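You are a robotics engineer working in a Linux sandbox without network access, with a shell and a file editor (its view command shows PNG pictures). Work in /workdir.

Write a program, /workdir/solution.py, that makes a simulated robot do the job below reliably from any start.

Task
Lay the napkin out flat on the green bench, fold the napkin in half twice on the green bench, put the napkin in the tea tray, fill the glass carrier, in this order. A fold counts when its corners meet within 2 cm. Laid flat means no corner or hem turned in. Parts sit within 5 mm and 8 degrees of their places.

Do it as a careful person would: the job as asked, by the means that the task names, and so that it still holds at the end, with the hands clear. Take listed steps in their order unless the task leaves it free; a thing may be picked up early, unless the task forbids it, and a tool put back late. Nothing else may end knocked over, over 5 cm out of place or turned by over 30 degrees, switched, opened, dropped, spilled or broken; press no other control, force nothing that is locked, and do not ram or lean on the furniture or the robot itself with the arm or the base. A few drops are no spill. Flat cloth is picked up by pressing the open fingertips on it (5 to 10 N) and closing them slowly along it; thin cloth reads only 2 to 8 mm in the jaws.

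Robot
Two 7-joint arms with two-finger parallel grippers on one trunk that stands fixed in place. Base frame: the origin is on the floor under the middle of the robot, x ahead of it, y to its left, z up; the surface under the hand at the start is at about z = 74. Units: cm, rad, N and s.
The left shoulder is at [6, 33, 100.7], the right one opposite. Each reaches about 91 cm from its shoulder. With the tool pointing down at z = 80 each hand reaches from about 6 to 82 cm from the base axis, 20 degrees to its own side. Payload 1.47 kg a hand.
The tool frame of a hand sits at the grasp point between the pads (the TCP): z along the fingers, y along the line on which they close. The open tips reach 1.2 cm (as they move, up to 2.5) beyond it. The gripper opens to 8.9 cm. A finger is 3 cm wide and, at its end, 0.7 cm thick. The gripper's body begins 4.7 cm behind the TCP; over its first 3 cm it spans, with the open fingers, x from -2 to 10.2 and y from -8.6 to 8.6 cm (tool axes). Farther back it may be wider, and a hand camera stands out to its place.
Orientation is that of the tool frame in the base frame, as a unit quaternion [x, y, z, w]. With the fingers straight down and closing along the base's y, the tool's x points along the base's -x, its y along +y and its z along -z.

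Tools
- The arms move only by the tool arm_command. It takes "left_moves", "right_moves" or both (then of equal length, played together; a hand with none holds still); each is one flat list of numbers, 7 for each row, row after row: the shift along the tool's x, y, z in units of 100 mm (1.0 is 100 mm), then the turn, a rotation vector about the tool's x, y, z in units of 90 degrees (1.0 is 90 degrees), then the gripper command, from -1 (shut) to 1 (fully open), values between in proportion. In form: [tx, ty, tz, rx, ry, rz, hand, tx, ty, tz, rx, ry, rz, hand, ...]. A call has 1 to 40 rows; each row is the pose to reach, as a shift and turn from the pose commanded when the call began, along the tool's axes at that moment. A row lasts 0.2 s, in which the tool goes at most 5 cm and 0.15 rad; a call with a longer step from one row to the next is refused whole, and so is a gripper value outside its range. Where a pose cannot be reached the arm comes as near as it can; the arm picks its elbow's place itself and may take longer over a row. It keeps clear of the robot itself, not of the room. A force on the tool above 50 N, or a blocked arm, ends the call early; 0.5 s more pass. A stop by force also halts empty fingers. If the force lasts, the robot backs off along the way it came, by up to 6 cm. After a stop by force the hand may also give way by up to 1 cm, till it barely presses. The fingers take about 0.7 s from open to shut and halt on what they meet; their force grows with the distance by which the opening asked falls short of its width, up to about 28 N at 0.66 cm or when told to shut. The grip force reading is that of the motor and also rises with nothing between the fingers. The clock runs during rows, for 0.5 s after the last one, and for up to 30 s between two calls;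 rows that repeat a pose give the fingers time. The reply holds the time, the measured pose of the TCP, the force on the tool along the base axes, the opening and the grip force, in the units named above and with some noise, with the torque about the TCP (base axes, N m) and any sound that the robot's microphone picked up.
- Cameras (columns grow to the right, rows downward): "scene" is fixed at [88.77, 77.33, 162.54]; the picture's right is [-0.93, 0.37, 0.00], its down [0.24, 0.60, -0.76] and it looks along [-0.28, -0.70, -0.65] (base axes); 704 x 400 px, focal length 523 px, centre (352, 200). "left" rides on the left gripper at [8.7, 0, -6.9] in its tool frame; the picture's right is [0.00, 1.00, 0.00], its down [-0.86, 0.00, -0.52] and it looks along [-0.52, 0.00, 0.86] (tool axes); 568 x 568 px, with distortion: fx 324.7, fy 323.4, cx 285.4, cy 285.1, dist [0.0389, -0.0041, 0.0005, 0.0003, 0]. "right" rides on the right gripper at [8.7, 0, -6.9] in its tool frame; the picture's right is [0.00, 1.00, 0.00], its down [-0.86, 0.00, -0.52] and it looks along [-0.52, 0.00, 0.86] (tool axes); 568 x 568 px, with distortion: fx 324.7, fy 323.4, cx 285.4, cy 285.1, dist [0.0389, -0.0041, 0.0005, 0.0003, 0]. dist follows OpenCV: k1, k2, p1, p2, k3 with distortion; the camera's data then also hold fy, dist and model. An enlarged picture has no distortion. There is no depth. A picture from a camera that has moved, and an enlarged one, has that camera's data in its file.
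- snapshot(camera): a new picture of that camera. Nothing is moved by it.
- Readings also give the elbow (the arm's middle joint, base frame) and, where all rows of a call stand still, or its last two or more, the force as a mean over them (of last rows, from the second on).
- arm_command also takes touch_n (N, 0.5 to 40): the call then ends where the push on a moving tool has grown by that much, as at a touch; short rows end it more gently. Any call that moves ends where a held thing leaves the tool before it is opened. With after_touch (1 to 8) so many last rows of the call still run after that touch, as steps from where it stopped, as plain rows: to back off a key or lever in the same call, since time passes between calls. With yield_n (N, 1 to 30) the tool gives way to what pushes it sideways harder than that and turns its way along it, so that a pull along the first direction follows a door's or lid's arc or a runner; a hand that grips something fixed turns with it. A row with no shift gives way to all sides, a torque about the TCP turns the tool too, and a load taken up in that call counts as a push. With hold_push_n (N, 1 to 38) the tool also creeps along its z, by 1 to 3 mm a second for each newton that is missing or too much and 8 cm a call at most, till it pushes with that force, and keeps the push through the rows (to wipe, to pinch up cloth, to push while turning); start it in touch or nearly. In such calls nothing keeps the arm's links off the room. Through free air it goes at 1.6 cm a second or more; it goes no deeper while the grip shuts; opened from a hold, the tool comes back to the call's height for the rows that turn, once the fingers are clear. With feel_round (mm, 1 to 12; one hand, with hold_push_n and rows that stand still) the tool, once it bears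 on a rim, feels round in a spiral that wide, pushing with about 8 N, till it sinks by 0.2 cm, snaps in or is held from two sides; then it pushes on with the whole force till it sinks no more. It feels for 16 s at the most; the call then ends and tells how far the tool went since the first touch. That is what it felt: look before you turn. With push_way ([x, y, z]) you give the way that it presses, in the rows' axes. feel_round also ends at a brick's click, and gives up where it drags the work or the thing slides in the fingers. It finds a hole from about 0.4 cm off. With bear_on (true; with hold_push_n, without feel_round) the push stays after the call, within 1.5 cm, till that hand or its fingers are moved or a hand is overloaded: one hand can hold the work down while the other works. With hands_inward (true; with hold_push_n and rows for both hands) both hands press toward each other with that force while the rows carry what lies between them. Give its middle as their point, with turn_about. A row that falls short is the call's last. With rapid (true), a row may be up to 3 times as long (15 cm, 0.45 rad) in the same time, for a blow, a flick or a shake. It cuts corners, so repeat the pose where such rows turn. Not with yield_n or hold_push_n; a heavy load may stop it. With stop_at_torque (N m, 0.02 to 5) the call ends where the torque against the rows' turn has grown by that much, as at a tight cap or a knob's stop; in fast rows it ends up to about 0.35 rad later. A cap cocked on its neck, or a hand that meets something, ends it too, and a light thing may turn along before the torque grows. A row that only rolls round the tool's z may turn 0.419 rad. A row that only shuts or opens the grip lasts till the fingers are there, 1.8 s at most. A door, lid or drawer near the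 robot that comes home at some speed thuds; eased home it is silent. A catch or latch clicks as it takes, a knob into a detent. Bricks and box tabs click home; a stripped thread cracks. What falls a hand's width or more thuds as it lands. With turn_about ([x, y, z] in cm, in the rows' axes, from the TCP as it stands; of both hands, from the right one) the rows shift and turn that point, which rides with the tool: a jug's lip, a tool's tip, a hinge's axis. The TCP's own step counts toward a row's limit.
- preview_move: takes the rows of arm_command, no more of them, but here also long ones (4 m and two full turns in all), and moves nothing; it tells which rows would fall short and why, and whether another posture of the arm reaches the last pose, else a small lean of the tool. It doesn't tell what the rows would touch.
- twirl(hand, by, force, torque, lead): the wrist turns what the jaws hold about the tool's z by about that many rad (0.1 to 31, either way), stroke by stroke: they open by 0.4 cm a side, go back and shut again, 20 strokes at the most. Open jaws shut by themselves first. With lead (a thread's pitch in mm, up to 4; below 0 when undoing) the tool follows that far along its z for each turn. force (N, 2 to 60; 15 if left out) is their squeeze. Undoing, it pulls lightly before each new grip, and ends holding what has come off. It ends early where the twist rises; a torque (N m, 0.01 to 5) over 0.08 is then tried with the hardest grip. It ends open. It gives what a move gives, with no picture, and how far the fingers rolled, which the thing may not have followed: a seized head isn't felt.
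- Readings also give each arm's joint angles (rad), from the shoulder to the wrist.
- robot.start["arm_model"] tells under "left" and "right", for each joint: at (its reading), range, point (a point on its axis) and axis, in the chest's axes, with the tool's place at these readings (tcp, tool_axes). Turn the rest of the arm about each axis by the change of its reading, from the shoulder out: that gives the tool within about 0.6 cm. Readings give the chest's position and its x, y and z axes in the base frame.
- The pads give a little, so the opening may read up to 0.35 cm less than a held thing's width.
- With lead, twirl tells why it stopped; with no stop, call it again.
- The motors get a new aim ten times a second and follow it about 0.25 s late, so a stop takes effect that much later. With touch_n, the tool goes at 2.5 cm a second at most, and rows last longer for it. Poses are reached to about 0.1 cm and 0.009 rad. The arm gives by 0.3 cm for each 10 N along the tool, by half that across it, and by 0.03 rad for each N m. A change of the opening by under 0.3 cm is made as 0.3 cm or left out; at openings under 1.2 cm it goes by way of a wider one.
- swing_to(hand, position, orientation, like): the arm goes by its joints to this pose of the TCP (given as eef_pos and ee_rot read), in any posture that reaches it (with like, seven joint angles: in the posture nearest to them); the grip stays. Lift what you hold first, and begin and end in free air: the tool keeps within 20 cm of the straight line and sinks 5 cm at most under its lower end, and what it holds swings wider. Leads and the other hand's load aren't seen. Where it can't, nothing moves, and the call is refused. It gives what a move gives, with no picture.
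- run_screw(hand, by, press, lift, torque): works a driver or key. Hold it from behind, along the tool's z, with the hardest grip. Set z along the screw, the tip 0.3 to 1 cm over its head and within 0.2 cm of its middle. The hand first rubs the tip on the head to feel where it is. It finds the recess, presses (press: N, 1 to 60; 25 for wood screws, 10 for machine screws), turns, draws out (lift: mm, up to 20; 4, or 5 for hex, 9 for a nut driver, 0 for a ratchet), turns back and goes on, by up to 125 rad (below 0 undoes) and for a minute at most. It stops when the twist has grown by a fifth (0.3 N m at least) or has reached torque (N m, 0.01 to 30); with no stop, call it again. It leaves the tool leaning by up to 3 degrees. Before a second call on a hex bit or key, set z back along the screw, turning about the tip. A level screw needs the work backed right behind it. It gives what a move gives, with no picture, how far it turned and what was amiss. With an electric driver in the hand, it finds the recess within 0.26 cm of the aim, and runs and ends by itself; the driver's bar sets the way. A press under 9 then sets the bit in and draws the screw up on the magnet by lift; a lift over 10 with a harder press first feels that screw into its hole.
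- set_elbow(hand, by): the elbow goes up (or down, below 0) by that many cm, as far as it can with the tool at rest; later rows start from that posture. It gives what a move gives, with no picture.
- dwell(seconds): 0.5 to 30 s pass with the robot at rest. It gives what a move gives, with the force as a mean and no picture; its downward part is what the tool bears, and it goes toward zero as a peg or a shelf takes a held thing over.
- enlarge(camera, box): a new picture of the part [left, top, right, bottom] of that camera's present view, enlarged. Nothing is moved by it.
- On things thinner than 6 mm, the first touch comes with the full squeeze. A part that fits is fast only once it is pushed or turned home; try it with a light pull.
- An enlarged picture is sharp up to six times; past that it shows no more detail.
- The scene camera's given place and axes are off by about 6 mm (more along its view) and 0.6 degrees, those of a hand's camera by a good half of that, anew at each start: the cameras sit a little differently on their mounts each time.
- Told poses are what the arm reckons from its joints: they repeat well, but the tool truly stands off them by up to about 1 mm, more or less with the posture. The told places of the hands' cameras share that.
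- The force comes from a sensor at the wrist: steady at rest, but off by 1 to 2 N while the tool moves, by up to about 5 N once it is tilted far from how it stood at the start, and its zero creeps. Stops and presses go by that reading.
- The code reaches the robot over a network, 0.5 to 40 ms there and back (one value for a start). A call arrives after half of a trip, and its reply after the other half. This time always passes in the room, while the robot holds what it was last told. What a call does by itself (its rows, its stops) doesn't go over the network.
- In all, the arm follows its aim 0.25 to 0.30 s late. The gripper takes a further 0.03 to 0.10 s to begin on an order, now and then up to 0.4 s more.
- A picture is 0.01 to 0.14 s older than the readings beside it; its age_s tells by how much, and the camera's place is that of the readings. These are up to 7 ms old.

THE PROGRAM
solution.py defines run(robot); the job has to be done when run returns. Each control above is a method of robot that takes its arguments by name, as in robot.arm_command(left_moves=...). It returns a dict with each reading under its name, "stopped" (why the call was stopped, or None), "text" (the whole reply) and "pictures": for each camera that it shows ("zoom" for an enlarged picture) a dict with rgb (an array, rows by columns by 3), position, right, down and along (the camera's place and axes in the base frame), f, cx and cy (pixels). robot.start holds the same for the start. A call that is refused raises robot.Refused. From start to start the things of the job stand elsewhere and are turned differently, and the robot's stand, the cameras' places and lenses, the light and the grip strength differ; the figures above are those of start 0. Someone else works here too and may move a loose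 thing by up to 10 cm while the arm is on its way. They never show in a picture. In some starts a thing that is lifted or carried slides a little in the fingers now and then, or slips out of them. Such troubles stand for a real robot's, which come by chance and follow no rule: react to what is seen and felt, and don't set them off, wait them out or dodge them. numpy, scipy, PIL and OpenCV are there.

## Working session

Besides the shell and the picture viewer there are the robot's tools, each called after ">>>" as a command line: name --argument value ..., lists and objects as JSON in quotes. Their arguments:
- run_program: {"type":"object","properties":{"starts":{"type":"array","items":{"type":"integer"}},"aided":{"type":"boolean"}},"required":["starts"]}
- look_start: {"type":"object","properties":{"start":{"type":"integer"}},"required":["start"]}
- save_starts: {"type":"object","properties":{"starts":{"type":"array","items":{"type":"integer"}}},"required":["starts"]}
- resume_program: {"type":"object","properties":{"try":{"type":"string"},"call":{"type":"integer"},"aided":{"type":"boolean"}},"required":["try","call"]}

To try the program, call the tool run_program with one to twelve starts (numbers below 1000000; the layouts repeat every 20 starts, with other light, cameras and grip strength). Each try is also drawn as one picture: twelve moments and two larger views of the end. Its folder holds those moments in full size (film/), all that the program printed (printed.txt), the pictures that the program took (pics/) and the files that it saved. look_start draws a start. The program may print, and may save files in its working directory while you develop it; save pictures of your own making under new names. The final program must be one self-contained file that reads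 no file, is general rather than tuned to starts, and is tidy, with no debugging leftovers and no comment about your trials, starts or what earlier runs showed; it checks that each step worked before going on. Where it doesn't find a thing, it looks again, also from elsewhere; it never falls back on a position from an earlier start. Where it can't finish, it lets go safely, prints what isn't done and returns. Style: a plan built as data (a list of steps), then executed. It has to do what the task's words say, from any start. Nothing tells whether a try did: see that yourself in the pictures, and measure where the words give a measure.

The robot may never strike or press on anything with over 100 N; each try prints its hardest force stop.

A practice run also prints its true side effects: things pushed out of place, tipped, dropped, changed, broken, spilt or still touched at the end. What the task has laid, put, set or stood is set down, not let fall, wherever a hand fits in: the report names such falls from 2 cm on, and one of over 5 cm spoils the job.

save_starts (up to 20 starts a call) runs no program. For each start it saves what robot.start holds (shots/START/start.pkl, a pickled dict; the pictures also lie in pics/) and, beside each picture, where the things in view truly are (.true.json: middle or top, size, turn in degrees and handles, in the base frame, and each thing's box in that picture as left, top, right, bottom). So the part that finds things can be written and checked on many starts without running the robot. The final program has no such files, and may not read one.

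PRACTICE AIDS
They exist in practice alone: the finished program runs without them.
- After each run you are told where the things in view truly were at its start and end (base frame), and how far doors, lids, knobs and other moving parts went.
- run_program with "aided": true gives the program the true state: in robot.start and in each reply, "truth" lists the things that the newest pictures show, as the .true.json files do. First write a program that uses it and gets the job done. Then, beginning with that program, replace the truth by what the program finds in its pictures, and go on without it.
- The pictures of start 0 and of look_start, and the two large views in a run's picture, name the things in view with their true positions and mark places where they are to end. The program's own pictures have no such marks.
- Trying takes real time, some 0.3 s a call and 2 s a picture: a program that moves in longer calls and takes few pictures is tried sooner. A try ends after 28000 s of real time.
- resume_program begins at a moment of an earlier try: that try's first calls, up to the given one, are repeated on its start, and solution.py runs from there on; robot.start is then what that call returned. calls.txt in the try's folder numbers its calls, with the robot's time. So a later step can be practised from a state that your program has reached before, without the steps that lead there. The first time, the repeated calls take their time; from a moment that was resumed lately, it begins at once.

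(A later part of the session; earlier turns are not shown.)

```bash
cd /workdir && cat parts/p6_bench.py parts/p7_pinch.py; cat dev/dbg.py dev/draw.py dev/short.py dev/sheet.py dev/xm.py dev/x4.py
```

```text
# ---------------------------------------------------------------- what stands where
class Bench:
    """Finds the things on the bench and remembers where they were last seen."""

    def __init__(self, arms):
        self.arms = arms
        self.napkin = self.tray = self.carrier = None
        self.glasses = []
        self.front = 0.0            # x of the bench's front edge

    def posts(self, without=None):
        """Everything that a hand must keep clear of, as upright cylinders."""
        posts = [(*glass, GLASS_RADIUS, GLASS_RIM) for glass in self.glasses if glass is not without]
        posts += [(*ring, FLOOR_RADIUS, RING_HEIGHT + WIRE) for ring in ring_places(self.carrier)]
        posts.append((*self.carrier[:2], 2.2, HANDLE_TOP))
        corners = square(self.tray[:2], self.tray[2], TRAY_HALF - 0.4)
        for a, b in zip(corners, np.roll(corners, 1, 0)):
            posts += [(*point, 0.55, TRAY_RIM) for point in np.linspace(a, b, 26)[1:-1]]
        return np.array(posts)

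    def park(self, hand):
        """A pose to the side, out of the other hand's way."""
        side = 1 if hand == "left" else -1
        yaw = np.clip(self.arms.pose(hand).yaw, 60, 270)
        return Pose(38, self.napkin[1] + side * 36, CLEAR + 8, yaw, grip=self.arms.grip[hand])

    def view_pose(self, hand, centre, height, yaw):
        """The pose, if any, that has the camera this high over a place and the fingers beside it."""
        for tilt in (16, 22, 10, 4):
            pose = Pose(0, 0, 0, yaw, *(-tilt * unit(yaw)))
            eye = at_height(centre + 0.01 * height * (tilt - 16) * unit(yaw), BENCH + height)
            pose = Pose(*(eye - pose.axes @ CAMERA), yaw, *pose.lean)
            if within_reach(hand, pose):
                return pose
        return None

    def view(self, hand, centre, height, yaws):
        """Look down on a place, from the first of the yaws that the arm reaches, else from nearer."""
        other = HANDS[hand == "left"]
        for back, yaw in itertools.product(range(0, 30, 3), yaws):
            pose = self.view_pose(hand, centre - back * unit(bearing(hand, centre)), height, yaw)
            if pose is None:
                continue
            poses = {hand: pose}
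            crowded = gap_between({hand: pose, other: self.arms.pose(other)}) < 6
            if self.arms.holds(other):
                if crowded:
                    continue
            elif crowded or norm(self.arms.pose(other).xy - centre) < 30:
                poses[other] = self.park(other)
            if self.arms.travel(poses):
                return self.arms.look(hand)
        raise Failure("no view of the bench could be reached")

    def handy_yaws(self, hand, yaws=(90, 180, 270)):
        return sorted(yaws, key=lambda yaw: abs(yaw - self.arms.pose(hand).yaw))

    def survey(self):
        """Find everything from several sides, and from that the errors of the hands' cameras."""
        scene = View(self.arms.robot.start["pictures"]["scene"])
        middle = np.array([50.0, -15.0])
        cloth = Cloth(Map(scene, middle, 45, BENCH + 2, cell=0.25))
        self.napkin = cloth.centre if cloth.found else middle
        tray, carrier = find_tray(scene, middle, 70), find_carrier(scene, middle, 45)
        tray = self.napkin - (0, 30) if tray is None else tray[:2]
        carrier = self.napkin + (0, 30) if carrier is None else carrier[:2]
        trace("scene", self.napkin, tray, carrier)  # DBG
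        beside = carrier - (9, 0)
        tour = [("left", beside, 36, 45), ("left", carrier, 24, 150), ("left", beside, 36, 260)]
        turns = self.handy_yaws("right", (70, 270))
        tour += [("right", tray, 42, turns[0]), ("right", (tray + self.napkin) / 2, 30, 180),
                 ("right", self.napkin + (0, 6), 45, turns[1])]
        search = [("left", np.array([x, y]), 45, 180) for x, y in ((40, 10), (58, 20), (58, 0))]
        search += [("right", np.array([x, y]), 45, 180) for x, y in ((45, -55), (58, -35), (45, -15))]
        views = []
        for count, (hand, centre, height, yaw) in enumerate(tour + search, 1):
            views.append((hand, self.view(hand, centre, height, [yaw, 180])))
            if count >= len(tour) and self.take_stock(views):
                return
        raise Failure("the tray, the carrier or the glasses were not found")

    def take_stock(self, views):
        """Calibrate the cameras on these views and note what they show. True if nothing is missing."""
        self.arms.mounts = calibrate([(hand, view, landmarks(view, view.place[:2])) for hand, view in views])
        views = [View(view.picture, self.arms.mounts[hand]) for hand, view in views]
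        trays, carriers = ([pose for view in views if (pose := find(view, view.place[:2], 35)) is not None]
                           for find in (find_tray, find_carrier))
        if not trays or not carriers:
            return False
        self.tray, self.carrier = trays[0], carriers[0]
        seen = np.reshape([glass for view in views for glass in find_glasses(view, view.place[:2], 35)
                           if norm(glass - ring_places(self.carrier)).min() > 4.5], (-1, 2))
        self.glasses = []
        for glass in seen:
            same = seen[norm(seen - glass) < 1]
            if len(same) > 1 and all(norm(glass - known) > 4 for known in self.glasses):
                self.glasses.append(same.mean(0))
        for view in views:
            chart = Map(view, view.place[:2], 40, cell=0.5)
            green = ndimage.binary_opening(bare_bench(chart), iterations=2)
            if green.any():
                self.front = min(self.front or 99.0, chart.grid[largest_patch(green, green)][:, 0].min())
        trace("stock", self.arms.mounts, "rms %.3f" % calibrate.rms, self.tray, self.carrier, self.glasses, self.front)  # DBG
        return len(self.glasses) >= 4

    def see_napkin(self, hand="right", whole=True, height=45.0, z=BENCH + 0.2):
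        """The napkin as seen from above, whole if it can be."""
        best = None
        for attempt, shift in enumerate([(0, 0), (0, 0), (8, 0), (-8, 0), (0, -20), (0, 20)]):
            order = np.roll(self.handy_yaws(hand), -attempt)
            view = self.view(hand, self.napkin + shift, height + 3 * min(attempt, 2), order)
            cloth = Cloth(Map(view, view.place[:2], 40, z, cell=0.2))
            if cloth.found:
                self.napkin = (cloth.outline.min(0) + cloth.outline.max(0)) / 2
                cloth = Cloth(Map(view, self.napkin, 28, z))
                trace_cloth(cloth)  # DBG
                if cloth.found and (cloth.whole or not whole):
                    return cloth
                if cloth.found and best is not None:
                    return max(best, cloth, key=lambda seen: seen.area)
                best = cloth if cloth.found else None
        raise Failure("the napkin was not found")

    def free_spot(self):
        """The centre and turn at which the flat napkin has most room and is well in reach."""
        posts = self.posts()
        nearest = max(32.0, self.front + 3.0) + NAPKIN / 2
        margins = posts[:, 2] + 0.8 * (posts[:, 3] > TRAY_RIM)

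        def merit(spot):
            room = (square_distance(posts[:, :2], spot[:2], spot[2], NAPKIN / 2) - margins).min()
            return min(room, 2 + 0.2 * (room - 2)) - 0.1 * (spot[0] - nearest) - 0.04 * abs(spot[2])

        spots = itertools.product(nearest + np.arange(0, 4, 1.5),
                                  np.arange(self.tray[1] + 24, self.tray[1] + 48, 0.25), range(-10, 11, 2))
        spot = max(map(np.array, spots), key=merit)
        return spot[:2], spot[2]


# ---------------------------------------------------------------- pinching cloth
PINCH = 4.5                         # opening of the jaws for a pinch beside a corner
ALONG, INSIDE = 3.25, 1.6           # the middle of that pinch: along one hem, and in from it


@dataclass
class Hold:
    """How a hand takes the napkin: its pose with the open fingertips on the cloth."""
    pose: Pose
    cost: float = 0.0
    tip: Tip = None
    way: float = None       # heading of the finger that moves; None if both close on the middle

    def with_jaws(self, pose, grip):
        """A pose with the jaws opened or shut."""
        shift = 0 if self.way is None else unit(self.way + pose.yaw - self.pose.yaw) * (grip - pose.grip) / 2
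        return pose.but(xy=pose.xy + shift, grip=grip)

    def carried_to(self, pose):
        """The hold after the shut hand has carried it to a pose."""
        turn, pose = pose.yaw - self.pose.yaw, self.with_jaws(pose, self.pose.grip)
        tip = replace(self.tip, xy=pose.tip[:2] + turned(self.tip.xy - self.pose.tip[:2], turn),
                      hems=tuple(hem + turn for hem in self.tip.hems))
        return Hold(pose, 0.0, tip, self.way + turn)


class Fingers:
    """Pinches pleats in the napkin, and lets them go again."""

    def __init__(self, arms, bench):
        self.arms, self.bench = arms, bench

    def pressing(self, hand, xy, yaw, grip):
        """The most upright hold, if any, with both fingertips on the bench and room for the hand."""
        posts, holds, tray = self.bench.posts(), [], self.bench.tray
        if square_distance(xy, tray[:2], tray[2], TRAY_HALF) < 0:
            return None
        for lean in (0, 7, -7, 14, -14, 21, -21, 28, -28, 35, -35, 42, -42):
            pose = Pose(0, 0, 0, yaw, *(lean * unit(yaw)), grip).over(0).tip_at(xy)
            ends = [pose.but(xy=pose.xy + side * grip / 2 * unit(yaw + 90)) for side in (1, -1)]
            if len(holds) < 3 and all(within_reach(hand, end) for end in ends + [pose.over(6)]):
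                room = clearance(pose, posts)
                holds.append(Hold(pose, abs(lean) / 20 + 2 * max(0.0, 1.0 - room) if room > 0.25 else np.inf))
        best = min(holds, key=lambda hold: hold.cost, default=None)
        return best if best and np.isfinite(best.cost) else None

    def options(self, hand, tip):
        """The ways for a hand to pinch a tip, with the jaws closing along one of its hems."""
        holds = []
        for side, turn in itertools.product((0, 1), (90, 270)):
            xy, way = tip.pinch_place(side), tip.hems[side] + 180
            hold = self.pressing(hand, xy, bearing(hand, xy) + (way + turn - bearing(hand, xy)) % 360, PINCH)
            if hold:
                cost = hold.cost + abs(hold.pose.yaw - self.arms.pose(hand).yaw) / 400 + 2 * tip.cramped[side]
                holds.append(Hold(hold.pose, cost, tip, way))
        return holds

    def aim(self, hand, hold):
        """The hold corrected by a close look, or None if the cloth is no longer there."""
        cloth = Cloth(Map(self.arms.look(hand), hold.tip.xy, 12, BENCH + 0.2, cell=0.06))
        trace_cloth(cloth, "aim", [hold.tip.xy, hold.pose.tip[:2]])  # DBG
        if not cloth.found:
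            return None
        tips = [tip for tip in cloth.tips() if norm(tip.xy - hold.tip.xy) < (2.5 if tip.match > 0.9 else 1.0)]
        places = np.array([tip.xy for tip in tips]) if tips else cloth.outline
        shift = places[norm(places - hold.tip.xy).argmin()] - hold.tip.xy
        trace("   aim", hand, shift, [round(t.match, 2) for t in tips])  # DBG
        if norm(shift) > 2.5:
            return None
        if not tips:        # an edge that stands off the bench shows aside
            shift = shift / 2
        aimed = replace(hold, tip=replace(hold.tip, xy=hold.tip.xy + shift),
                        pose=hold.pose.but(xy=hold.pose.xy + shift))
        return aimed if clearance(aimed.pose, self.bench.posts()) > 0.15 else hold

    def approach(self, holds):
        """Bring the hands over their holds, and an idle hand out of the way."""
        above = {hand: hold.pose.over(5.5) for hand, hold in holds.items()}
        for hand in HANDS:
            if (hand not in holds and not self.arms.holds(hand)
                    and gap_between({**above, hand: self.arms.pose(hand)}) < 12):
                above[hand] = self.bench.park(hand)
        return self.arms.travel(above)

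    def pinch(self, holds, push=7.0):
        """Press the fingertips on the cloth, close them and lift a little. Returns the holds that took."""
        arms = self.arms
        if not arms.move({hand: hold.pose.over(1.4) for hand, hold in holds.items()},
                         {**{hand: hold.pose.over(0.05) for hand, hold in holds.items()}, "step": 0.5}):
            down = {hand: arms.pose(hand) for hand in holds}
            shut = {hand: holds[hand].with_jaws(pose, 0.0) for hand, pose in down.items()}
            arms.move({**down, "rows": 3}, {**shut, "rows": EXP["rows"]}, hold_push_n=push)
        arms.move({hand: arms.pose(hand).but(z=arms.pose(hand).z + 2.5) for hand in holds}, step=1.5)
        trace("   lifted", [arms.width(h) for h in holds])  # DBG
        return self.still_held(holds)

    def still_held(self, holds):
        return {hand: hold for hand, hold in holds.items() if self.arms.holds(hand)}

    def iron(self, holds, pull=(0.0, 0.0)):
        """Press the pleats on the bench and open the fingers on them, which draws them flat; then pull."""
        arms = self.arms
        arms.move({hand: arms.pose(hand).over(0.1) for hand in holds}, step=0.8)
        down = {hand: arms.pose(hand) for hand in holds}
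        spread = {hand: hold.with_jaws(down[hand], hold.pose.grip + EXP["more"]) for hand, hold in holds.items()}
        pulled = {hand: pose.but(xy=pose.xy + pull) for hand, pose in spread.items()}
        arms.move({**down, "rows": 2}, {**spread, "rows": EXP["rows"]}, {**pulled, "step": 0.9},
                  hold_push_n=EXP["iron"])
        trace("   ironed", [(arms.pose(h).z, arms.force(h)) for h in holds])  # DBG
        arms.move({hand: arms.pose(hand).over(5) for hand in holds}, step=2.0)

    def give_up(self):
        """Lower whatever cloth is still held as far as there is room, and let it go."""
        arms, posts, low = self.arms, self.bench.posts(), {}
        for hand in filter(arms.holds, HANDS):
            pose = arms.pose(hand)
            low[hand] = next((pose.over(height) for height in (1, 3, 6, 10, 15)
                              if clearance(pose.over(height).but(grip=3), posts) > 1), pose)
        if low:
            arms.move(low, step=3.0)
            arms.move({**{hand: arms.pose(hand).but(grip=3.0) for hand in low}, "rows": 2})


import time as _time, pickle as _pickle
np.set_printoptions(precision=2,suppress=True,linewidth=220)
_T0=_time.time(); DBG={'n':0,'robot':None,'truth':None,'t':0,'call':0}
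def trace(*a):
    import re
    line=' '.join(['%.0f'%DBG['t']]+[str(v) for v in a])
    line=re.sub(r'np.float\d+\(([^)]*)\)',r'\1',line).replace('array(','').replace('])',']').replace("'",'')
    line=re.sub(r'(\d\.\d\d)\d+',r'\1',re.sub(r' +',' ',line)).replace('[ ','[').replace(' ,',',').replace(' ]',']')
    with open('log.txt','a') as f: print(line,file=f)
def truth(name='napkin'):
    return [t for t in DBG['truth'] or [] if t['name']==name]
def own():
    t=truth(); return np.array(t[0]['own_corners']) if t else None
def trace_move(arms,goal):
    r=arms.reading; DBG['t']=r['time_s']
    odd=[l[:200] for l in r['text'].split('\n') if 'short' in l or 'sound' in l]
    with open('moves.txt','a') as f:
        print(DBG['call'],'%.1f'%r['time_s'],'real %.0f'%(_time.time()-_T0),*[f"{h[0]} {arms.pose(h).numbers[:6].round(1)} w{arms.width(h)} F{r[h+'_wrist_force']} J{np.degrees(r[h+'_joint angles']).round().astype(int)}" for h in goal],r['stopped'] or '',*odd,file=f)
    if odd or r['stopped']: trace('   !!',(r['stopped'] or '')[:90],*odd,*[g.numbers for g in goal.values()])
def trace_truth(tag):
    t=truth()
    if t: trace(tag,'call',DBG['call'],'truth',t[0]['own_corners'],t[0]['lies_open'],t[0]['top_z'])
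def save(im,tag):
    DBG['n']+=1; cv2.putText(im,'%d %s t%.0f c%d'%(DBG['n'],tag,DBG['t'],DBG['call']),(4,im.shape[0]-6),0,0.5,(255,255,255),1,cv2.LINE_AA); cv2.imwrite('d%02d_%s.jpg'%(DBG['n'],tag),im)
def trace_cloth(c,tag='top',extra=()):
    save(draw_cloth(c,truth=own(),extra=extra),tag)
    if tag=='top': trace_truth('   seen area %.0f whole %s'%(c.area,c.found and c.whole))
class Spy:
    def __init__(s,robot): s._r=robot; s.Refused=robot.Refused; s.start=robot.start; DBG['truth']=robot.start.get('truth'); DBG['t']=robot.start.get('time_s',0)
    def __getattr__(s,k):
        def call(**kw):
            DBG['call']+=1
            o=getattr(s._r,k)(**kw)
            if o.get('truth'):
                names={t['name'] for t in o['truth']}
                DBG['truth']=o['truth']+[t for t in DBG['truth'] or [] if t['name'] not in names]
            return o
        return call
def draw_cloth(c,tips=None,truth=None,extra=(),scale=1.0):
    m=c.chart; im=np.ascontiguousarray(m.rgb[:,:,::-1].clip(0,255).astype(np.uint8))
    px=lambda p:tuple(int(round(v)) for v in (np.asarray(p)[:2]-m.origin)/m.cell)
    if c.found:
        for p in c.outline[::8]: cv2.circle(im,px(p),1,(255,255,0),-1)
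        for t in (c.tips() if tips is None else tips):
            col=(0,255,0) if t.is_corner else (0,0,255)
            cv2.circle(im,px(t.xy),4,col,1)
            if t.match>0: cv2.putText(im,'%.2f/%d'%(t.match,t.striped),px(t.xy+2.2*unit(t.outward)-[2,0]),0,0.45,col,1,cv2.LINE_AA)
    for p in (truth if truth is not None else []): cv2.drawMarker(im,px(p),(255,0,255),cv2.MARKER_TILTED_CROSS,9,2)
    for p in extra: cv2.drawMarker(im,px(p),(0,255,255),cv2.MARKER_CROSS,11,1)
    return im
import sys,re
run=sys.argv[1]
for s in sys.argv[2].split(','):
    out=[]
    for l in open(f'/workdir/runs/{run}_start{s}/log.txt'):
        t=l.split()[0]
        if ' seen area' in l: out.append('['+(l.split(']] ')[-1].split()[0] if ']]' in l else '?')+']')
        elif ' holds ' in l: out.append('h%.0f/%s'%(float(l.split()[2]),l.split()[3][:3])+''.join(x[0] for x in re.findall(r'(left|right):',l)))
        elif 'lifted' in l: out.append(l.split('lifted ')[1].strip().replace(' ',''))
        elif 'taut' in l: out.append('t%.0f'%float(l.split()[2]))
        elif '!!' in l and 'changed by as much' not in l: out.append('!!('+l.split('!!')[1].strip()[:70]+')')
        elif 'FLAT' in l or 'FAIL' in l or 'refused' in l: out.append(l.strip()[:60])
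    print(s+':',' '.join(out))
import glob,sys,cv2,numpy as np
# sheet.py run starts(comma) n scale [tag] [first]
run,starts,n,sc=sys.argv[1],sys.argv[2].split(','),int(sys.argv[3]),float(sys.argv[4]); tag=sys.argv[5] if len(sys.argv)>5 else 'top'; first=int(sys.argv[6]) if len(sys.argv)>6 else 1
rows=[]; W=int(560*sc)
for s in starts:
    fs=sorted(glob.glob(f'/workdir/runs/{run}_start{s}/d*_{tag}*.jpg'))[first:][:n]
    ims=[cv2.resize(cv2.imread(f),(W,W),interpolation=cv2.INTER_AREA) for f in fs]
    ims+=[np.zeros((W,W,3),np.uint8)]*(n-len(ims)); r=np.hstack(ims); cv2.putText(r,str(s),(3,16),0,0.6,(0,255,255),2); rows.append(r)
cv2.imwrite('/workdir/viz/a.jpg',np.vstack(rows))
import os
EXP={}
ZOOMS=[]
def sheet(cols=4,w=380):
    ims=[cv2.resize(i,(w,w),interpolation=cv2.INTER_AREA) for i in ZOOMS]; ims+=[np.zeros_like(ims[0])]*(-len(ims)%cols)
    cv2.imwrite('zooms.jpg',np.vstack([np.hstack(ims[i:i+cols]) for i in range(0,len(ims),cols)]))
def label(im,tag):
    cv2.putText(im,tag,(3,18),0,0.7,(0,255,255),2,cv2.LINE_AA); ZOOMS.append(im)
def pic(arms,h,xy,tag,half=9):
    c=Cloth(Map(arms.look(h),np.array(xy[:2]),half,BENCH+0.2,cell=half/250)); label(draw_cloth(c,truth=own()),tag)
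def scene(robot,tag,xy=(50,-25,82),w=75):
    v=View(robot.snapshot(camera='scene')['pictures']['scene']); u,t=v.pixels(np.array(xy,float)).astype(int)
    im=v.picture['rgb'][max(t-w,0):t+w,u-w:u+w,::-1]; label(cv2.resize(im,(500,500),interpolation=cv2.INTER_CUBIC),tag)
def top(arms,xy,tag,half=22,height=36):
    b=Bench(arms); b.napkin=np.array(xy[:2]); v=b.view('right',np.array(xy[:2]),height,b.handy_yaws('right'))
    c=Cloth(Map(v,np.array(xy[:2]),half,BENCH+0.2,cell=half/250)); label(draw_cloth(c,truth=own()),tag); trace_truth(tag)
def pinch(arms,spots,opening,push=7,rows=8):
    poses={h:Pose(0,0,0,yaw,*(lean*unit(yaw)),opening).over(0).tip_at(np.array(xy[:2])) for h,(xy,yaw,lean) in spots.items()}
    arms.travel({h:p.over(4) for h,p in poses.items()})
    arms.move({h:p.over(1.2) for h,p in poses.items()},{**{h:p.over(0) for h,p in poses.items()},'step':.5})
    d={h:arms.pose(h) for h in poses}
    arms.move({**d,'rows':3},{**{h:p.but(grip=0.0) for h,p in d.items()},'rows':rows},hold_push_n=push)
    w=[arms.width(h) for h in d]
    arms.move({h:p.but(grip=0.0).over(2.5) for h,p in d.items()},step=1.5)
    trace('pinch',opening,push,w,[arms.width(h) for h in d])
    return all(arms.width(h)>0.07 for h in d)
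def iron(arms,hands,opening,push=4,rows=6):
    arms.move({**{h:arms.pose(h).over(0.1) for h in hands},'step':.8})
    d={h:arms.pose(h) for h in hands}
    arms.move({**d,'rows':2},{**{h:p.but(grip=opening) for h,p in d.items()},'rows':rows},hold_push_n=push)
    trace('iron',[(arms.pose(h).z,arms.force(h)) for h in hands])
    arms.move({h:arms.pose(h).over(4) for h in hands},step=2)
def lay_over(arms,line,yaws,top,end,drop,lean=25):
    way=(end-top)/norm(end-top)
    def poses(mid,height,l): return {h:tips_pose(h,mid+o,height,yaws[h],0.0,-l*way) for h,o in line.items()}
    arms.move(*[{**poses(top+(end-top)*s,0.5+(drop-0.5)*(1-s**1.3),lean*s),'step':2.0} for s in np.linspace(0,1,8)])
    now={h:tips_pose(h,arms.pose(h).tip[:2],0.35,yaws[h],2.5,-lean*way) for h in line}
    away={h:p.but(xy=p.xy+2.0*way,z=p.z+2.0) for h,p in now.items()}
    arms.move({**now,'rows':3},{**away,'step':1.0},{h:p.but(z=p.z+5) for h,p in away.items()})
def run(robot):
    robot=Spy(robot); arms=Arms(robot); robot.snapshot(camera='right'); trace_truth('start')
    C=own()[:,:2]; top(arms,C.mean(0),'start')
    # corner pinches, closing along the far hem
    u=(C[0]-C[3])/norm(C[0]-C[3]); a=heading(u); n=unit(a+90)
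    spots={'left':(C[0]-3.35*u+1.6*n,a+90,0),'right':(C[3]+3.35*u+1.6*n,a+90,0)}
    spots['left']=(spots['left'][0],a+90,-14)
    pinch(arms,spots,5.0)
    arms.move({h:arms.pose(h).over(7).but(xy=arms.pose(h).xy+1.5*n) for h in HANDS},step=2); pic(arms,'right',C[3]+4*u,'held',12); trace_truth('held')
    arms.move({h:arms.pose(h).over(1).but(xy=arms.pose(h).xy-1.5*n) for h in HANDS},step=2)
    iron(arms,HANDS,5.6)
    pic(arms,'right',C[3]+2*u,'ironed r'); pic(arms,'left',C[0]-2*u,'ironed l'); trace_truth('ironed')
    C=own()[:,:2]; L=(C[0]+C[1])/2; R=(C[2]+C[3])/2; u=(L-R)/norm(L-R); a=heading(u)
    ok=pinch(arms,{'left':(L-2.5*u,a,0),'right':(R+2.5*u,a+180,0)},5.4)
    line={'left':13.8*unit(90),'right':-13.8*unit(90)}; yaws={'left':90,'right':270}; mid=(L+R)/2
    arms.move({h:tips_pose(h,mid+o,12,yaws[h]) for h,o in line.items()},{h:tips_pose(h,mid+(13,0)+o,19,yaws[h]) for h,o in line.items()},step=3)
    scene(robot,'hung'); trace_truth('hung')
    lay_over(arms,line,yaws,mid+(13,0),mid-(8,0),19)
    top(arms,mid,'fold1')
    C=own()[:,:2]; L=(C[0]+C[1])/2; R=(C[2]+C[3])/2; u=(L-R)/norm(L-R); a=heading(u); mid=(L+R)/2+8.2*unit(a+90)
    pinch(arms,{'right':(mid,a+90,0)},7.0,push=9)
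    arms.move({'right':tips_pose('right',mid,10,180)},step=2); scene(robot,'half up'); trace_truth('half')
    arms.move({'right':tips_pose('right',mid+(0,10),20,180)},step=3); scene(robot,'hung'); trace_truth('hung'); pic(arms,'right',mid+(0,10),'hung',20)
    lay_over(arms,{'right':np.zeros(2)},{'right':180},mid+(0,10),mid-(0,11),20)
    top(arms,mid,'fold2',16,28)
    sheet()
```

>>> run_program --starts '[0,1,2,3,4,5,6,7,8,9,10,11]' --aided true

```text
start 0: the program ran to its end; ended at 146 s after 93 calls; force stops 0; side effects: napkin is still touched; picture: runs/020_start0/film.png
truly, at the start (base frame, cm): napkin middle [52.0, -20.0, 76.1], its own corners [[53.4, -18.5, 74.1], [42.5, -25.2, 74.6], [46.4, -17.5, 75.2], [53.2, -22.6, 78.9]], 17% lying open; green bench top [69.8, -19.8, 74.0], turned -90.0 degrees; tea tray top [52.7, -52.9, 74.4], turned -117.0 degrees; glass carrier middle [59.7, 10.3, 80.7], turned -94.0 degrees; chai glass middle [37.0, 4.2, 78.0], turned -87.0 degrees; chai glass middle [38.1, 15.0, 78.0], turned -108.0 degrees; chai glass middle [46.2, 1.4, 78.0], turned -57.0 degrees; chai glass middle [46.2, 10.1, 78.0], turned -86.0 degrees; tea tray middle [52.7, -52.9, 75.1], turned -117.0 degrees
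truly, at the end (base frame, cm): napkin middle [51.9, -19.6, 74.3], its own corners [[41.6, 0.5, 74.2], [35.7, -32.9, 74.1], [58.2, -36.5, 74.1], [63.3, -7.0, 74.1]], 66% lying open; green bench top [69.8, -19.8, 74.0], turned -90.0 degrees; glass carrier middle [59.7, 10.3, 80.7], turned -94.0 degrees; chai glass middle [36.9, 4.3, 78.0], turned -90.0 degrees; chai glass middle [38.1, 15.0, 78.0], turned -108.0 degrees; chai glass middle [46.2, 1.4, 78.0], turned -57.0 degrees; chai glass middle [46.2, 10.1, 78.0], turned -86.0 degrees; tea tray middle [52.7, -52.9, 75.1], turned -117.0 degrees

start 1: the program ran to its end; ended at 141 s after 78 calls; force stops 0; side effects: none; picture: runs/020_start1/film.png
truly, at the start (base frame, cm): napkin middle [52.0, -15.0, 76.1], its own corners [[53.4, -13.5, 74.1], [42.5, -20.2, 74.6], [46.4, -12.5, 75.2], [53.2, -17.6, 78.9]], 17% lying open; green bench top [69.8, -14.8, 74.0], turned -90.0 degrees; tea tray top [53.5, -45.5, 74.4], turned -85.0 degrees; glass carrier middle [61.2, 14.4, 80.7], turned -88.0 degrees; chai glass middle [36.7, 6.4, 78.0], turned -109.0 degrees; chai glass middle [37.9, 19.6, 78.0], turned -96.0 degrees; chai glass middle [45.9, 8.9, 78.0], turned -102.0 degrees; chai glass middle [48.3, 19.3, 78.0], turned -81.0 degrees; tea tray middle [53.5, -45.5, 75.1], turned -85.0 degrees
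truly, at the end (base frame, cm): napkin middle [53.2, -14.3, 74.3], its own corners [[40.7, -34.1, 74.1], [67.1, -27.9, 74.1], [65.2, 4.7, 74.1], [34.7, -2.2, 74.3]], 87% lying open; green bench top [69.8, -14.8, 74.0], turned -90.0 degrees; tea tray top [53.5, -45.5, 74.4], turned -85.0 degrees; glass carrier middle [61.2, 14.4, 80.7], turned -88.0 degrees; chai glass middle [36.7, 6.4, 78.0], turned -109.0 degrees; chai glass middle [37.9, 19.6, 78.0], turned -96.0 degrees; chai glass middle [45.9, 8.9, 78.0], turned -102.0 degrees; chai glass middle [48.3, 19.3, 78.0], turned -81.0 degrees

start 2: the program ran to its end; ended at 154 s after 100 calls; force stops 0; side effects: napkin is still touched; picture: runs/020_start2/film.png
truly, at the start (base frame, cm): napkin middle [47.0, -15.0, 76.1], its own corners [[48.4, -13.5, 74.1], [37.5, -20.2, 74.6], [41.4, -12.5, 75.2], [48.2, -17.6, 78.9]], 17% lying open; green bench top [64.8, -14.8, 74.0], turned -90.0 degrees; tea tray top [45.1, -46.6, 74.4], turned -67.0 degrees; glass carrier middle [56.8, 14.6, 80.7], turned -85.0 degrees; chai glass middle [32.3, 6.2, 78.0], turned -96.0 degrees; chai glass middle [34.0, 17.1, 78.0], turned -95.0 degrees; chai glass middle [43.5, 7.2, 78.0], turned -101.0 degrees; chai glass middle [43.8, 18.7, 78.0], turned -74.0 degrees; tea tray middle [45.1, -46.6, 75.1], turned -67.0 degrees
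truly, at the end (base frame, cm): napkin middle [53.8, -9.9, 75.1], its own corners [[46.4, -8.5, 74.3], [62.8, -28.5, 74.1], [54.7, 2.1, 74.6], [51.7, 2.9, 74.1]], 28% lying open; green bench top [64.8, -14.8, 74.0], turned -90.0 degrees; tea tray top [45.1, -46.6, 74.4], turned -67.0 degrees; glass carrier middle [56.4, 14.6, 80.7], turned -86.0 degrees; chai glass middle [32.3, 6.2, 78.0], turned -96.0 degrees; chai glass middle [34.0, 17.1, 78.0], turned -95.0 degrees; chai glass middle [43.5, 7.2, 78.0], turned -101.0 degrees; chai glass middle [43.8, 18.7, 78.0], turned -74.0 degrees; tea tray middle [45.1, -46.6, 75.1], turned -67.0 degrees

start 3: the program ran to its end; ended at 156 s after 94 calls; force stops 0; side effects: none; picture: runs/020_start3/film.png
truly, at the start (base frame, cm): napkin middle [42.0, -20.0, 76.1], its own corners [[43.4, -18.5, 74.1], [32.5, -25.2, 74.6], [36.4, -17.5, 75.2], [43.2, -22.6, 78.9]], 17% lying open; green bench top [59.8, -19.8, 74.0], turned -90.0 degrees; tea tray top [42.1, -53.7, 74.4], turned -85.0 degrees; glass carrier middle [51.9, 7.2, 80.7], turned -85.0 degrees; chai glass middle [28.6, 3.1, 78.0], turned -90.0 degrees; chai glass middle [27.9, 12.5, 78.0], turned -59.0 degrees; chai glass middle [36.8, 4.6, 78.0], turned -101.0 degrees; chai glass middle [39.4, 14.5, 78.0], turned -96.0 degrees; tea tray middle [42.1, -53.7, 75.1], turned -85.0 degrees
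truly, at the end (base frame, cm): napkin middle [44.5, -20.1, 74.3], its own corners [[31.1, -3.7, 74.1], [34.1, -36.2, 74.1], [61.8, -34.6, 74.1], [57.3, -1.3, 74.1]], 81% lying open; green bench top [59.8, -19.8, 74.0], turned -90.0 degrees; tea tray top [42.1, -53.7, 74.4], turned -85.0 degrees; glass carrier middle [51.9, 7.2, 80.7], turned -85.0 degrees; chai glass middle [28.6, 3.1, 78.0], turned -90.0 degrees; chai glass middle [27.9, 12.5, 78.0], turned -59.0 degrees; chai glass middle [36.8, 4.6, 78.0], turned -101.0 degrees; chai glass middle [39.4, 14.5, 78.0], turned -96.0 degrees

start 4: the program ran to its end; ended at 167 s after 93 calls; force stops 0; side effects: napkin is still touched; picture: runs/020_start4/film.png
truly, at the start (base frame, cm): napkin middle [47.0, -25.0, 76.1], its own corners [[48.4, -23.6, 74.1], [37.5, -30.2, 74.6], [41.4, -22.6, 75.2], [48.2, -27.6, 78.9]], 17% lying open; green bench top [64.8, -24.8, 74.0], turned -90.0 degrees; tea tray top [48.7, -57.6, 74.4], turned -96.0 degrees; glass carrier middle [56.2, 4.8, 80.7], turned -124.0 degrees; chai glass middle [30.8, -2.6, 78.0], turned -102.0 degrees; chai glass middle [33.7, 9.2, 78.0], turned -56.0 degrees; chai glass middle [40.4, 0.6, 78.0], turned -94.0 degrees; chai glass middle [42.4, 9.8, 78.0], turned -95.0 degrees; tea tray middle [48.7, -57.6, 75.1], turned -96.0 degrees
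truly, at the end (base frame, cm): napkin middle [47.5, -21.6, 74.7], its own corners [[32.9, -10.3, 74.1], [41.1, -40.6, 74.0], [61.6, -32.4, 74.1], [49.3, -13.6, 74.6]], 62% lying open; green bench top [64.8, -24.8, 74.0], turned -90.0 degrees; tea tray top [48.7, -57.6, 74.4], turned -96.0 degrees; glass carrier middle [56.2, 4.8, 80.7], turned -124.0 degrees; chai glass middle [30.8, -2.6, 78.0], turned -102.0 degrees; chai glass middle [33.7, 9.2, 78.0], turned -56.0 degrees; chai glass middle [40.4, 0.6, 78.0], turned -94.0 degrees; chai glass middle [42.4, 9.8, 78.0], turned -95.0 degrees; tea tray middle [48.7, -57.6, 75.1], turned -96.0 degrees

start 5: the program ran to its end; ended at 162 s after 102 calls; force stops 0; side effects: none; picture: runs/020_start5/film.png
truly, at the start (base frame, cm): napkin middle [47.0, -15.0, 76.1], its own corners [[48.4, -13.5, 74.1], [37.5, -20.2, 74.6], [41.4, -12.5, 75.2], [48.2, -17.6, 78.9]], 17% lying open; green bench top [64.8, -14.8, 74.0], turned -90.0 degrees; tea tray top [47.3, -49.9, 74.4], turned -89.0 degrees; glass carrier middle [54.3, 12.6, 80.7], turned -93.0 degrees; chai glass middle [34.7, 9.8, 78.0], turned -86.0 degrees; chai glass middle [34.6, 17.8, 78.0], turned -95.0 degrees; chai glass middle [42.7, 9.9, 78.0], turned -94.0 degrees; chai glass middle [42.1, 19.0, 78.0], turned -93.0 degrees
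truly, at the end (base frame, cm): napkin middle [55.6, -14.9, 74.2], its own corners [[40.6, 3.8, 74.1], [38.7, -29.9, 74.1], [66.1, -32.1, 74.1], [66.3, -1.1, 74.0]], 84% lying open; green bench top [64.8, -14.8, 74.0], turned -90.0 degrees; tea tray top [47.3, -49.9, 74.4], turned -89.0 degrees; glass carrier middle [54.3, 12.6, 80.7], turned -93.0 degrees; chai glass middle [34.7, 9.8, 78.0], turned -86.0 degrees; chai glass middle [34.6, 17.8, 78.0], turned -95.0 degrees; chai glass middle [42.7, 9.9, 78.0], turned -94.0 degrees; chai glass middle [42.1, 19.0, 78.0], turned -93.0 degrees

start 6: the program ran to its end; ended at 151 s after 84 calls; force stops 0; side effects: napkin is still touched; picture: runs/020_start6/film.png
truly, at the start (base frame, cm): napkin middle [52.0, -30.0, 76.1], its own corners [[53.4, -28.5, 74.1], [42.5, -35.2, 74.6], [46.4, -27.5, 75.2], [53.2, -32.6, 78.9]], 17% lying open; green bench top [69.8, -29.8, 74.0], turned -90.0 degrees; tea tray top [49.8, -63.3, 74.4], turned -68.0 degrees; glass carrier middle [60.7, -3.4, 80.7], turned -80.0 degrees; chai glass middle [38.9, -6.8, 78.0], turned -82.0 degrees; chai glass middle [37.1, 1.6, 78.0], turned -79.0 degrees; chai glass middle [47.6, -5.1, 78.0], turned -92.0 degrees; chai glass middle [47.8, 4.2, 78.0], turned -98.0 degrees; tea tray middle [49.8, -63.3, 75.1], turned -68.0 degrees
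truly, at the end (base frame, cm): napkin middle [49.3, -25.1, 74.9], its own corners [[56.8, -42.1, 74.1], [36.9, -30.0, 74.1], [53.7, -29.8, 76.0], [56.9, -16.3, 74.2]], 40% lying open; green bench top [69.8, -29.8, 74.0], turned -90.0 degrees; glass carrier middle [60.7, -3.4, 80.7], turned -80.0 degrees; chai glass middle [38.9, -6.8, 78.0], turned -82.0 degrees; chai glass middle [37.1, 1.6, 78.0], turned -79.0 degrees; chai glass middle [47.6, -5.1, 78.0], turned -92.0 degrees; chai glass middle [47.8, 4.2, 78.0], turned -98.0 degrees; tea tray middle [49.8, -63.3, 75.1], turned -68.0 degrees

start 7: the program ran to its end; ended at 153 s after 84 calls; force stops 0; side effects: none; picture: runs/020_start7/film.png
truly, at the start (base frame, cm): napkin middle [42.0, -30.0, 76.1], its own corners [[43.4, -28.6, 74.1], [32.5, -35.2, 74.6], [36.4, -27.6, 75.2], [43.2, -32.6, 78.9]], 17% lying open; green bench top [59.8, -29.8, 74.0], turned -90.0 degrees; tea tray top [42.1, -59.7, 74.4], turned -106.0 degrees; glass carrier middle [49.5, 2.2, 80.7], turned -99.0 degrees; chai glass middle [27.9, -7.4, 78.0], turned -107.0 degrees; chai glass middle [27.3, 3.4, 78.0], turned -85.0 degrees; chai glass middle [36.2, -7.3, 78.0], turned -96.0 degrees; chai glass middle [35.8, 3.0, 78.0], turned -87.0 degrees; tea tray middle [42.1, -59.7, 75.1], turned -106.0 degrees
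truly, at the end (base frame, cm): napkin middle [50.8, -27.8, 74.6], its own corners [[40.5, -22.6, 75.0], [38.6, -45.7, 74.1], [67.8, -39.4, 74.1], [62.8, -21.9, 74.1]], 74% lying open; green bench top [59.8, -29.8, 74.0], turned -90.0 degrees; tea tray top [42.1, -59.7, 74.4], turned -106.0 degrees; glass carrier middle [49.5, 2.2, 80.7], turned -99.0 degrees; chai glass middle [27.9, -7.4, 78.0], turned -107.0 degrees; chai glass middle [27.3, 3.4, 78.0], turned -85.0 degrees; chai glass middle [36.2, -7.3, 78.0], turned -96.0 degrees; chai glass middle [35.8, 3.0, 78.0], turned -87.0 degrees

start 8: the program ran to its end; ended at 151 s after 98 calls; force stops 0; side effects: napkin is still touched; picture: runs/020_start8/film.png
truly, at the start (base frame, cm): napkin middle [42.0, -20.0, 76.1], its own corners [[43.4, -18.6, 74.1], [32.5, -25.2, 74.6], [36.4, -17.6, 75.2], [43.2, -22.6, 78.9]], 17% lying open; green bench top [59.8, -19.8, 74.0], turned -90.0 degrees; tea tray top [40.8, -49.7, 74.4], turned -88.0 degrees; glass carrier middle [51.5, 6.3, 80.7], turned -108.0 degrees; chai glass middle [26.7, 2.4, 78.0], turned -63.0 degrees; chai glass middle [26.6, 14.1, 78.0], turned -68.0 degrees; chai glass middle [36.2, 1.6, 78.0], turned -100.0 degrees; chai glass middle [38.0, 13.0, 78.0], turned -68.0 degrees; tea tray middle [40.8, -49.7, 75.1], turned -88.0 degrees
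truly, at the end (base frame, cm): napkin middle [46.7, -17.6, 74.6], its own corners [[42.8, -5.0, 74.3], [40.7, -36.6, 74.1], [67.0, -25.0, 74.2], [50.0, -0.4, 74.5]], 60% lying open; green bench top [59.8, -19.8, 74.0], turned -90.0 degrees; glass carrier middle [51.5, 6.3, 80.7], turned -108.0 degrees; chai glass middle [26.7, 2.4, 78.0], turned -63.0 degrees; chai glass middle [26.6, 14.1, 78.0], turned -68.0 degrees; chai glass middle [36.2, 1.6, 78.0], turned -100.0 degrees; chai glass middle [38.0, 13.0, 78.0], turned -68.0 degrees; tea tray middle [40.8, -49.7, 75.1], turned -88.0 degrees

start 9: the program ran to its end; ended at 159 s after 86 calls; force stops 0; side effects: none; picture: runs/020_start9/film.png
truly, at the start (base frame, cm): napkin middle [42.0, -25.0, 76.1], its own corners [[43.4, -23.5, 74.1], [32.5, -30.2, 74.6], [36.4, -22.5, 75.2], [43.2, -27.6, 78.9]], 17% lying open; green bench top [59.8, -24.8, 74.0], turned -90.0 degrees; tea tray top [42.1, -54.4, 74.4], turned -89.0 degrees; glass carrier middle [51.4, 2.5, 80.7], turned -54.0 degrees; chai glass middle [25.8, -1.6, 78.0], turned -100.0 degrees; chai glass middle [29.4, 10.1, 78.0], turned -112.0 degrees; chai glass middle [36.7, 0.2, 78.0], turned -89.0 degrees; chai glass middle [37.6, 7.6, 78.0], turned -95.0 degrees; tea tray middle [42.1, -54.4, 75.1], turned -89.0 degrees
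truly, at the end (base frame, cm): napkin middle [45.8, -20.1, 74.3], its own corners [[33.9, -37.3, 74.2], [59.7, -37.8, 74.1], [62.2, -5.1, 74.4], [35.5, -9.2, 74.1]], 79% lying open; green bench top [59.8, -24.8, 74.0], turned -90.0 degrees; glass carrier middle [51.4, 2.5, 80.7], turned -54.0 degrees; chai glass middle [25.8, -1.6, 78.0], turned -100.0 degrees; chai glass middle [29.4, 10.1, 78.0], turned -112.0 degrees; chai glass middle [36.7, 0.2, 78.0], turned -89.0 degrees; chai glass middle [37.6, 7.6, 78.0], turned -95.0 degrees

start 10: the program ran to its end; ended at 158 s after 79 calls; force stops 0; side effects: none; picture: runs/020_start10/film.png
truly, at the start (base frame, cm): napkin middle [47.0, -15.0, 76.1], its own corners [[48.4, -13.5, 74.1], [37.5, -20.2, 74.6], [41.4, -12.5, 75.2], [48.2, -17.6, 78.9]], 17% lying open; green bench top [64.8, -14.8, 74.0], turned -90.0 degrees; tea tray top [50.5, -46.9, 74.4], turned -77.0 degrees; glass carrier middle [57.4, 11.7, 80.7], turned -63.0 degrees; chai glass middle [32.4, 8.5, 78.0], turned -103.0 degrees; chai glass middle [32.0, 17.7, 78.0], turned -55.0 degrees; chai glass middle [41.9, 7.4, 78.0], turned -113.0 degrees; chai glass middle [43.4, 19.7, 78.0], turned -91.0 degrees; tea tray middle [50.5, -46.9, 75.1], turned -77.0 degrees
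truly, at the end (base frame, cm): napkin middle [51.0, -13.4, 74.4], its own corners [[33.6, -30.1, 74.9], [64.9, -28.8, 74.1], [66.4, 1.3, 74.1], [36.4, 2.8, 74.1]], 85% lying open; green bench top [64.8, -14.8, 74.0], turned -90.0 degrees; tea tray top [50.5, -46.9, 74.4], turned -77.0 degrees; glass carrier middle [57.4, 11.7, 80.7], turned -63.0 degrees; chai glass middle [32.4, 8.5, 78.0], turned -103.0 degrees; chai glass middle [32.0, 17.7, 78.0], turned -55.0 degrees; chai glass middle [41.9, 7.4, 78.0], turned -113.0 degrees; chai glass middle [43.4, 19.7, 78.0], turned -91.0 degrees

start 11: the program ran to its end; ended at 156 s after 101 calls; force stops 0; side effects: napkin is still touched; picture: runs/020_start11/film.png
truly, at the start (base frame, cm): napkin middle [52.0, -20.0, 76.1], its own corners [[53.4, -18.5, 74.1], [42.5, -25.2, 74.6], [46.4, -17.5, 75.2], [53.2, -22.6, 78.9]], 17% lying open; green bench top [69.8, -19.8, 74.0], turned -90.0 degrees; tea tray top [52.5, -49.2, 74.4], turned -72.0 degrees; glass carrier middle [61.0, 7.8, 80.7], turned -94.0 degrees; chai glass middle [36.4, 4.3, 78.0], turned -89.0 degrees; chai glass middle [39.2, 13.4, 78.0], turned -114.0 degrees; chai glass middle [48.0, 4.0, 78.0], turned -78.0 degrees; chai glass middle [49.0, 12.0, 78.0], turned -85.0 degrees; tea tray middle [52.5, -49.2, 75.1], turned -72.0 degrees
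truly, at the end (base frame, cm): napkin middle [48.4, -17.8, 74.3], its own corners [[34.8, -1.8, 74.1], [43.0, -32.1, 74.3], [63.3, -33.4, 74.6], [60.9, 0.0, 74.1]], 72% lying open; green bench top [69.8, -19.8, 74.0], turned -90.0 degrees; glass carrier middle [61.0, 7.8, 80.7], turned -94.0 degrees; chai glass middle [36.4, 4.3, 78.0], turned -89.0 degrees; chai glass middle [39.2, 13.4, 78.0], turned -114.0 degrees; chai glass middle [48.0, 4.0, 78.0], turned -78.0 degrees; chai glass middle [49.0, 12.0, 78.0], turned -85.0 degrees; tea tray middle [52.5, -49.2, 75.1], turned -72.0 degrees
```

```bash
cd /workdir && python3 dev/short.py 020 0,1,2,3,4,5,6,7,8,9,10,11 && python3 dev/sheet.py 020 0,3,6,9,1,4 7 0.45 top 1 && cp viz/a.jpg viz/b.jpg && python3 dev/sheet.py 020 7,10,2,5,8,11 7 0.45 top 1
```

```text
0: [0.17] h31/Nonr [0.2] [0.38] h7/180lr [0.2] t28 [0.93] h3/180lr [0.23,0.23] t31 [0.81] [0.81] h20/180lr [0.0,0.29] [0.78] h12/0.0lr [0.82] [0.82] h21/0.0lr [0.2,0.23] t31 [0.66] 146 FAIL the napkin did not come to lie flat
1: [0.17] h30/Nonr [0.25] !!(right hand out of reach, approached as far as the arm can: row 2 (row ) [0.48] h28/186lr [0.76] t26 [0.52] h23/186lr [0.29] t32 [0.51] h9/6.0lr [0.97] t25 [0.87] 141 FAIL the napkin did not come to lie flat
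2: [0.17] h30/Nonr [0.2] [0.41] h8/8.0lr [0.36] t29 [0.38] h22/8.0lr [0.32,0.27] t29 [0.29] h21/8.0lr [0.32] t29 [0.28] h21/8.0lr [0.24] t29 [0.28] h20/8.0lr [0.41] t30 [0.28] 154 FAIL the napkin did not come to lie flat
3: [0.17] h30/Nonr [0.23] [0.37] h25/180lr [0.2] t26 [0.77] h6/180lr [0.74] t30 [0.79] h7/0.0lr [0.8] h2/0.0lr [0.2,0.2] t31 [0.81] h2/180lr [0.2,0.23] t31 [0.81] 156 FAIL the napkin did not come to lie flat
4: [0.17] h30/Nonr [0.23] [0.43] h28/180lr [0.32] t24 !!(left hand out of reach, approached as far as the arm can: row 2 (row 2) [0.33] h21/180lr [0.23] t31 !!(left hand out of reach, approached as far as the arm can: row 2 (row 2) [0.83] h5/180lr [0.92] t32 !!(left hand out of reach, approached as far as the arm can: row 4 (row 4) [0.7] h6/180lr [0.32] t31 !!(left hand out of reach, approached as far as the arm can: row 2 (row 2) [0.62] 167 FAIL the napkin did not come to lie flat
5: [0.17] h30/Nonr [0.23] [0.46] h5/180lr [0.23] t31 [0.91] h1/0.0lr [0.21,0.21] t32 [0.9] h2/0.0lr [1.05,0.23] t30 [0.81] h4/180lr [0.23,0.23] t31 [0.81] h7/0.0lr [0.21,1.05] t29 [0.84] 162 FAIL the napkin did not come to lie flat
6: [0.17] h30/Nonr [0.22] [0.39] h28/180lr [0.22] t32 [0.42] h25/180lr [0.22] t36 [0.42] h4/180lr [0.36] t35 [0.43] h24/0.0lr [0.32,0.22] t31 [0.4] 151 FAIL the napkin did not come to lie flat
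7: [0.17] h30/Nonr [0.2] [0.43] h28/180lr [0.23] t26 [0.39] h22/180lr [0.39] t26 !!(left hand out of reach, approached as far as the arm can: row 2 (row 2) [0.65] h13/0.0lr [0.68] h8/0.0lr [0.2,0.2] t24 !!(left hand out of reach, approached as far as the arm can: row 1 (row 1) [0.74] 153 FAIL the napkin did not come to lie flat
8: [0.17] h31/Nonr [0.24] [0.39] h26/180lr [0.85] t27 [0.65] h20/180lr [0.24] t31 [0.69] h6/180lr [0.37] t33 [0.63] h23/180lr [0.31] t30 [0.63] h22/180lr [0.31] t33 [0.6] 151 FAIL the napkin did not come to lie flat
9: [0.17] h30/Nonr [0.24] [0.36] h27/180lr [0.36] t24 [0.57] h23/180lr [0.2] t30 [0.64] h10/0.0lr [0.16] t25 [0.9] h5/180lr [0.32,0.24] t28 [0.79] 159 FAIL the napkin did not come to lie flat
10: [0.17] h30/Nonr [0.25] !!(right hand out of reach, approached as far as the arm can: row 2 (row ) [0.42] h27/180lr [0.75] t26 [0.34] h22/180lr [0.8] t40 [0.49] h5/0.0lr [1.0] t28 [0.85] 158 FAIL the napkin did not come to lie flat
11: [0.17] h30/Nonr [0.29] [0.43] h4/180lr [0.16] t30 [0.91] h6/180lr [0.26,0.26] t31 [0.76] h6/180lr [0.29,0.32] t32 [0.65] h4/0.0lr [0.19,0.29] t31 [0.69] h21/180lr [0.26,0.29] t31 [0.72] 156 FAIL the napkin did not come to lie flat
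```

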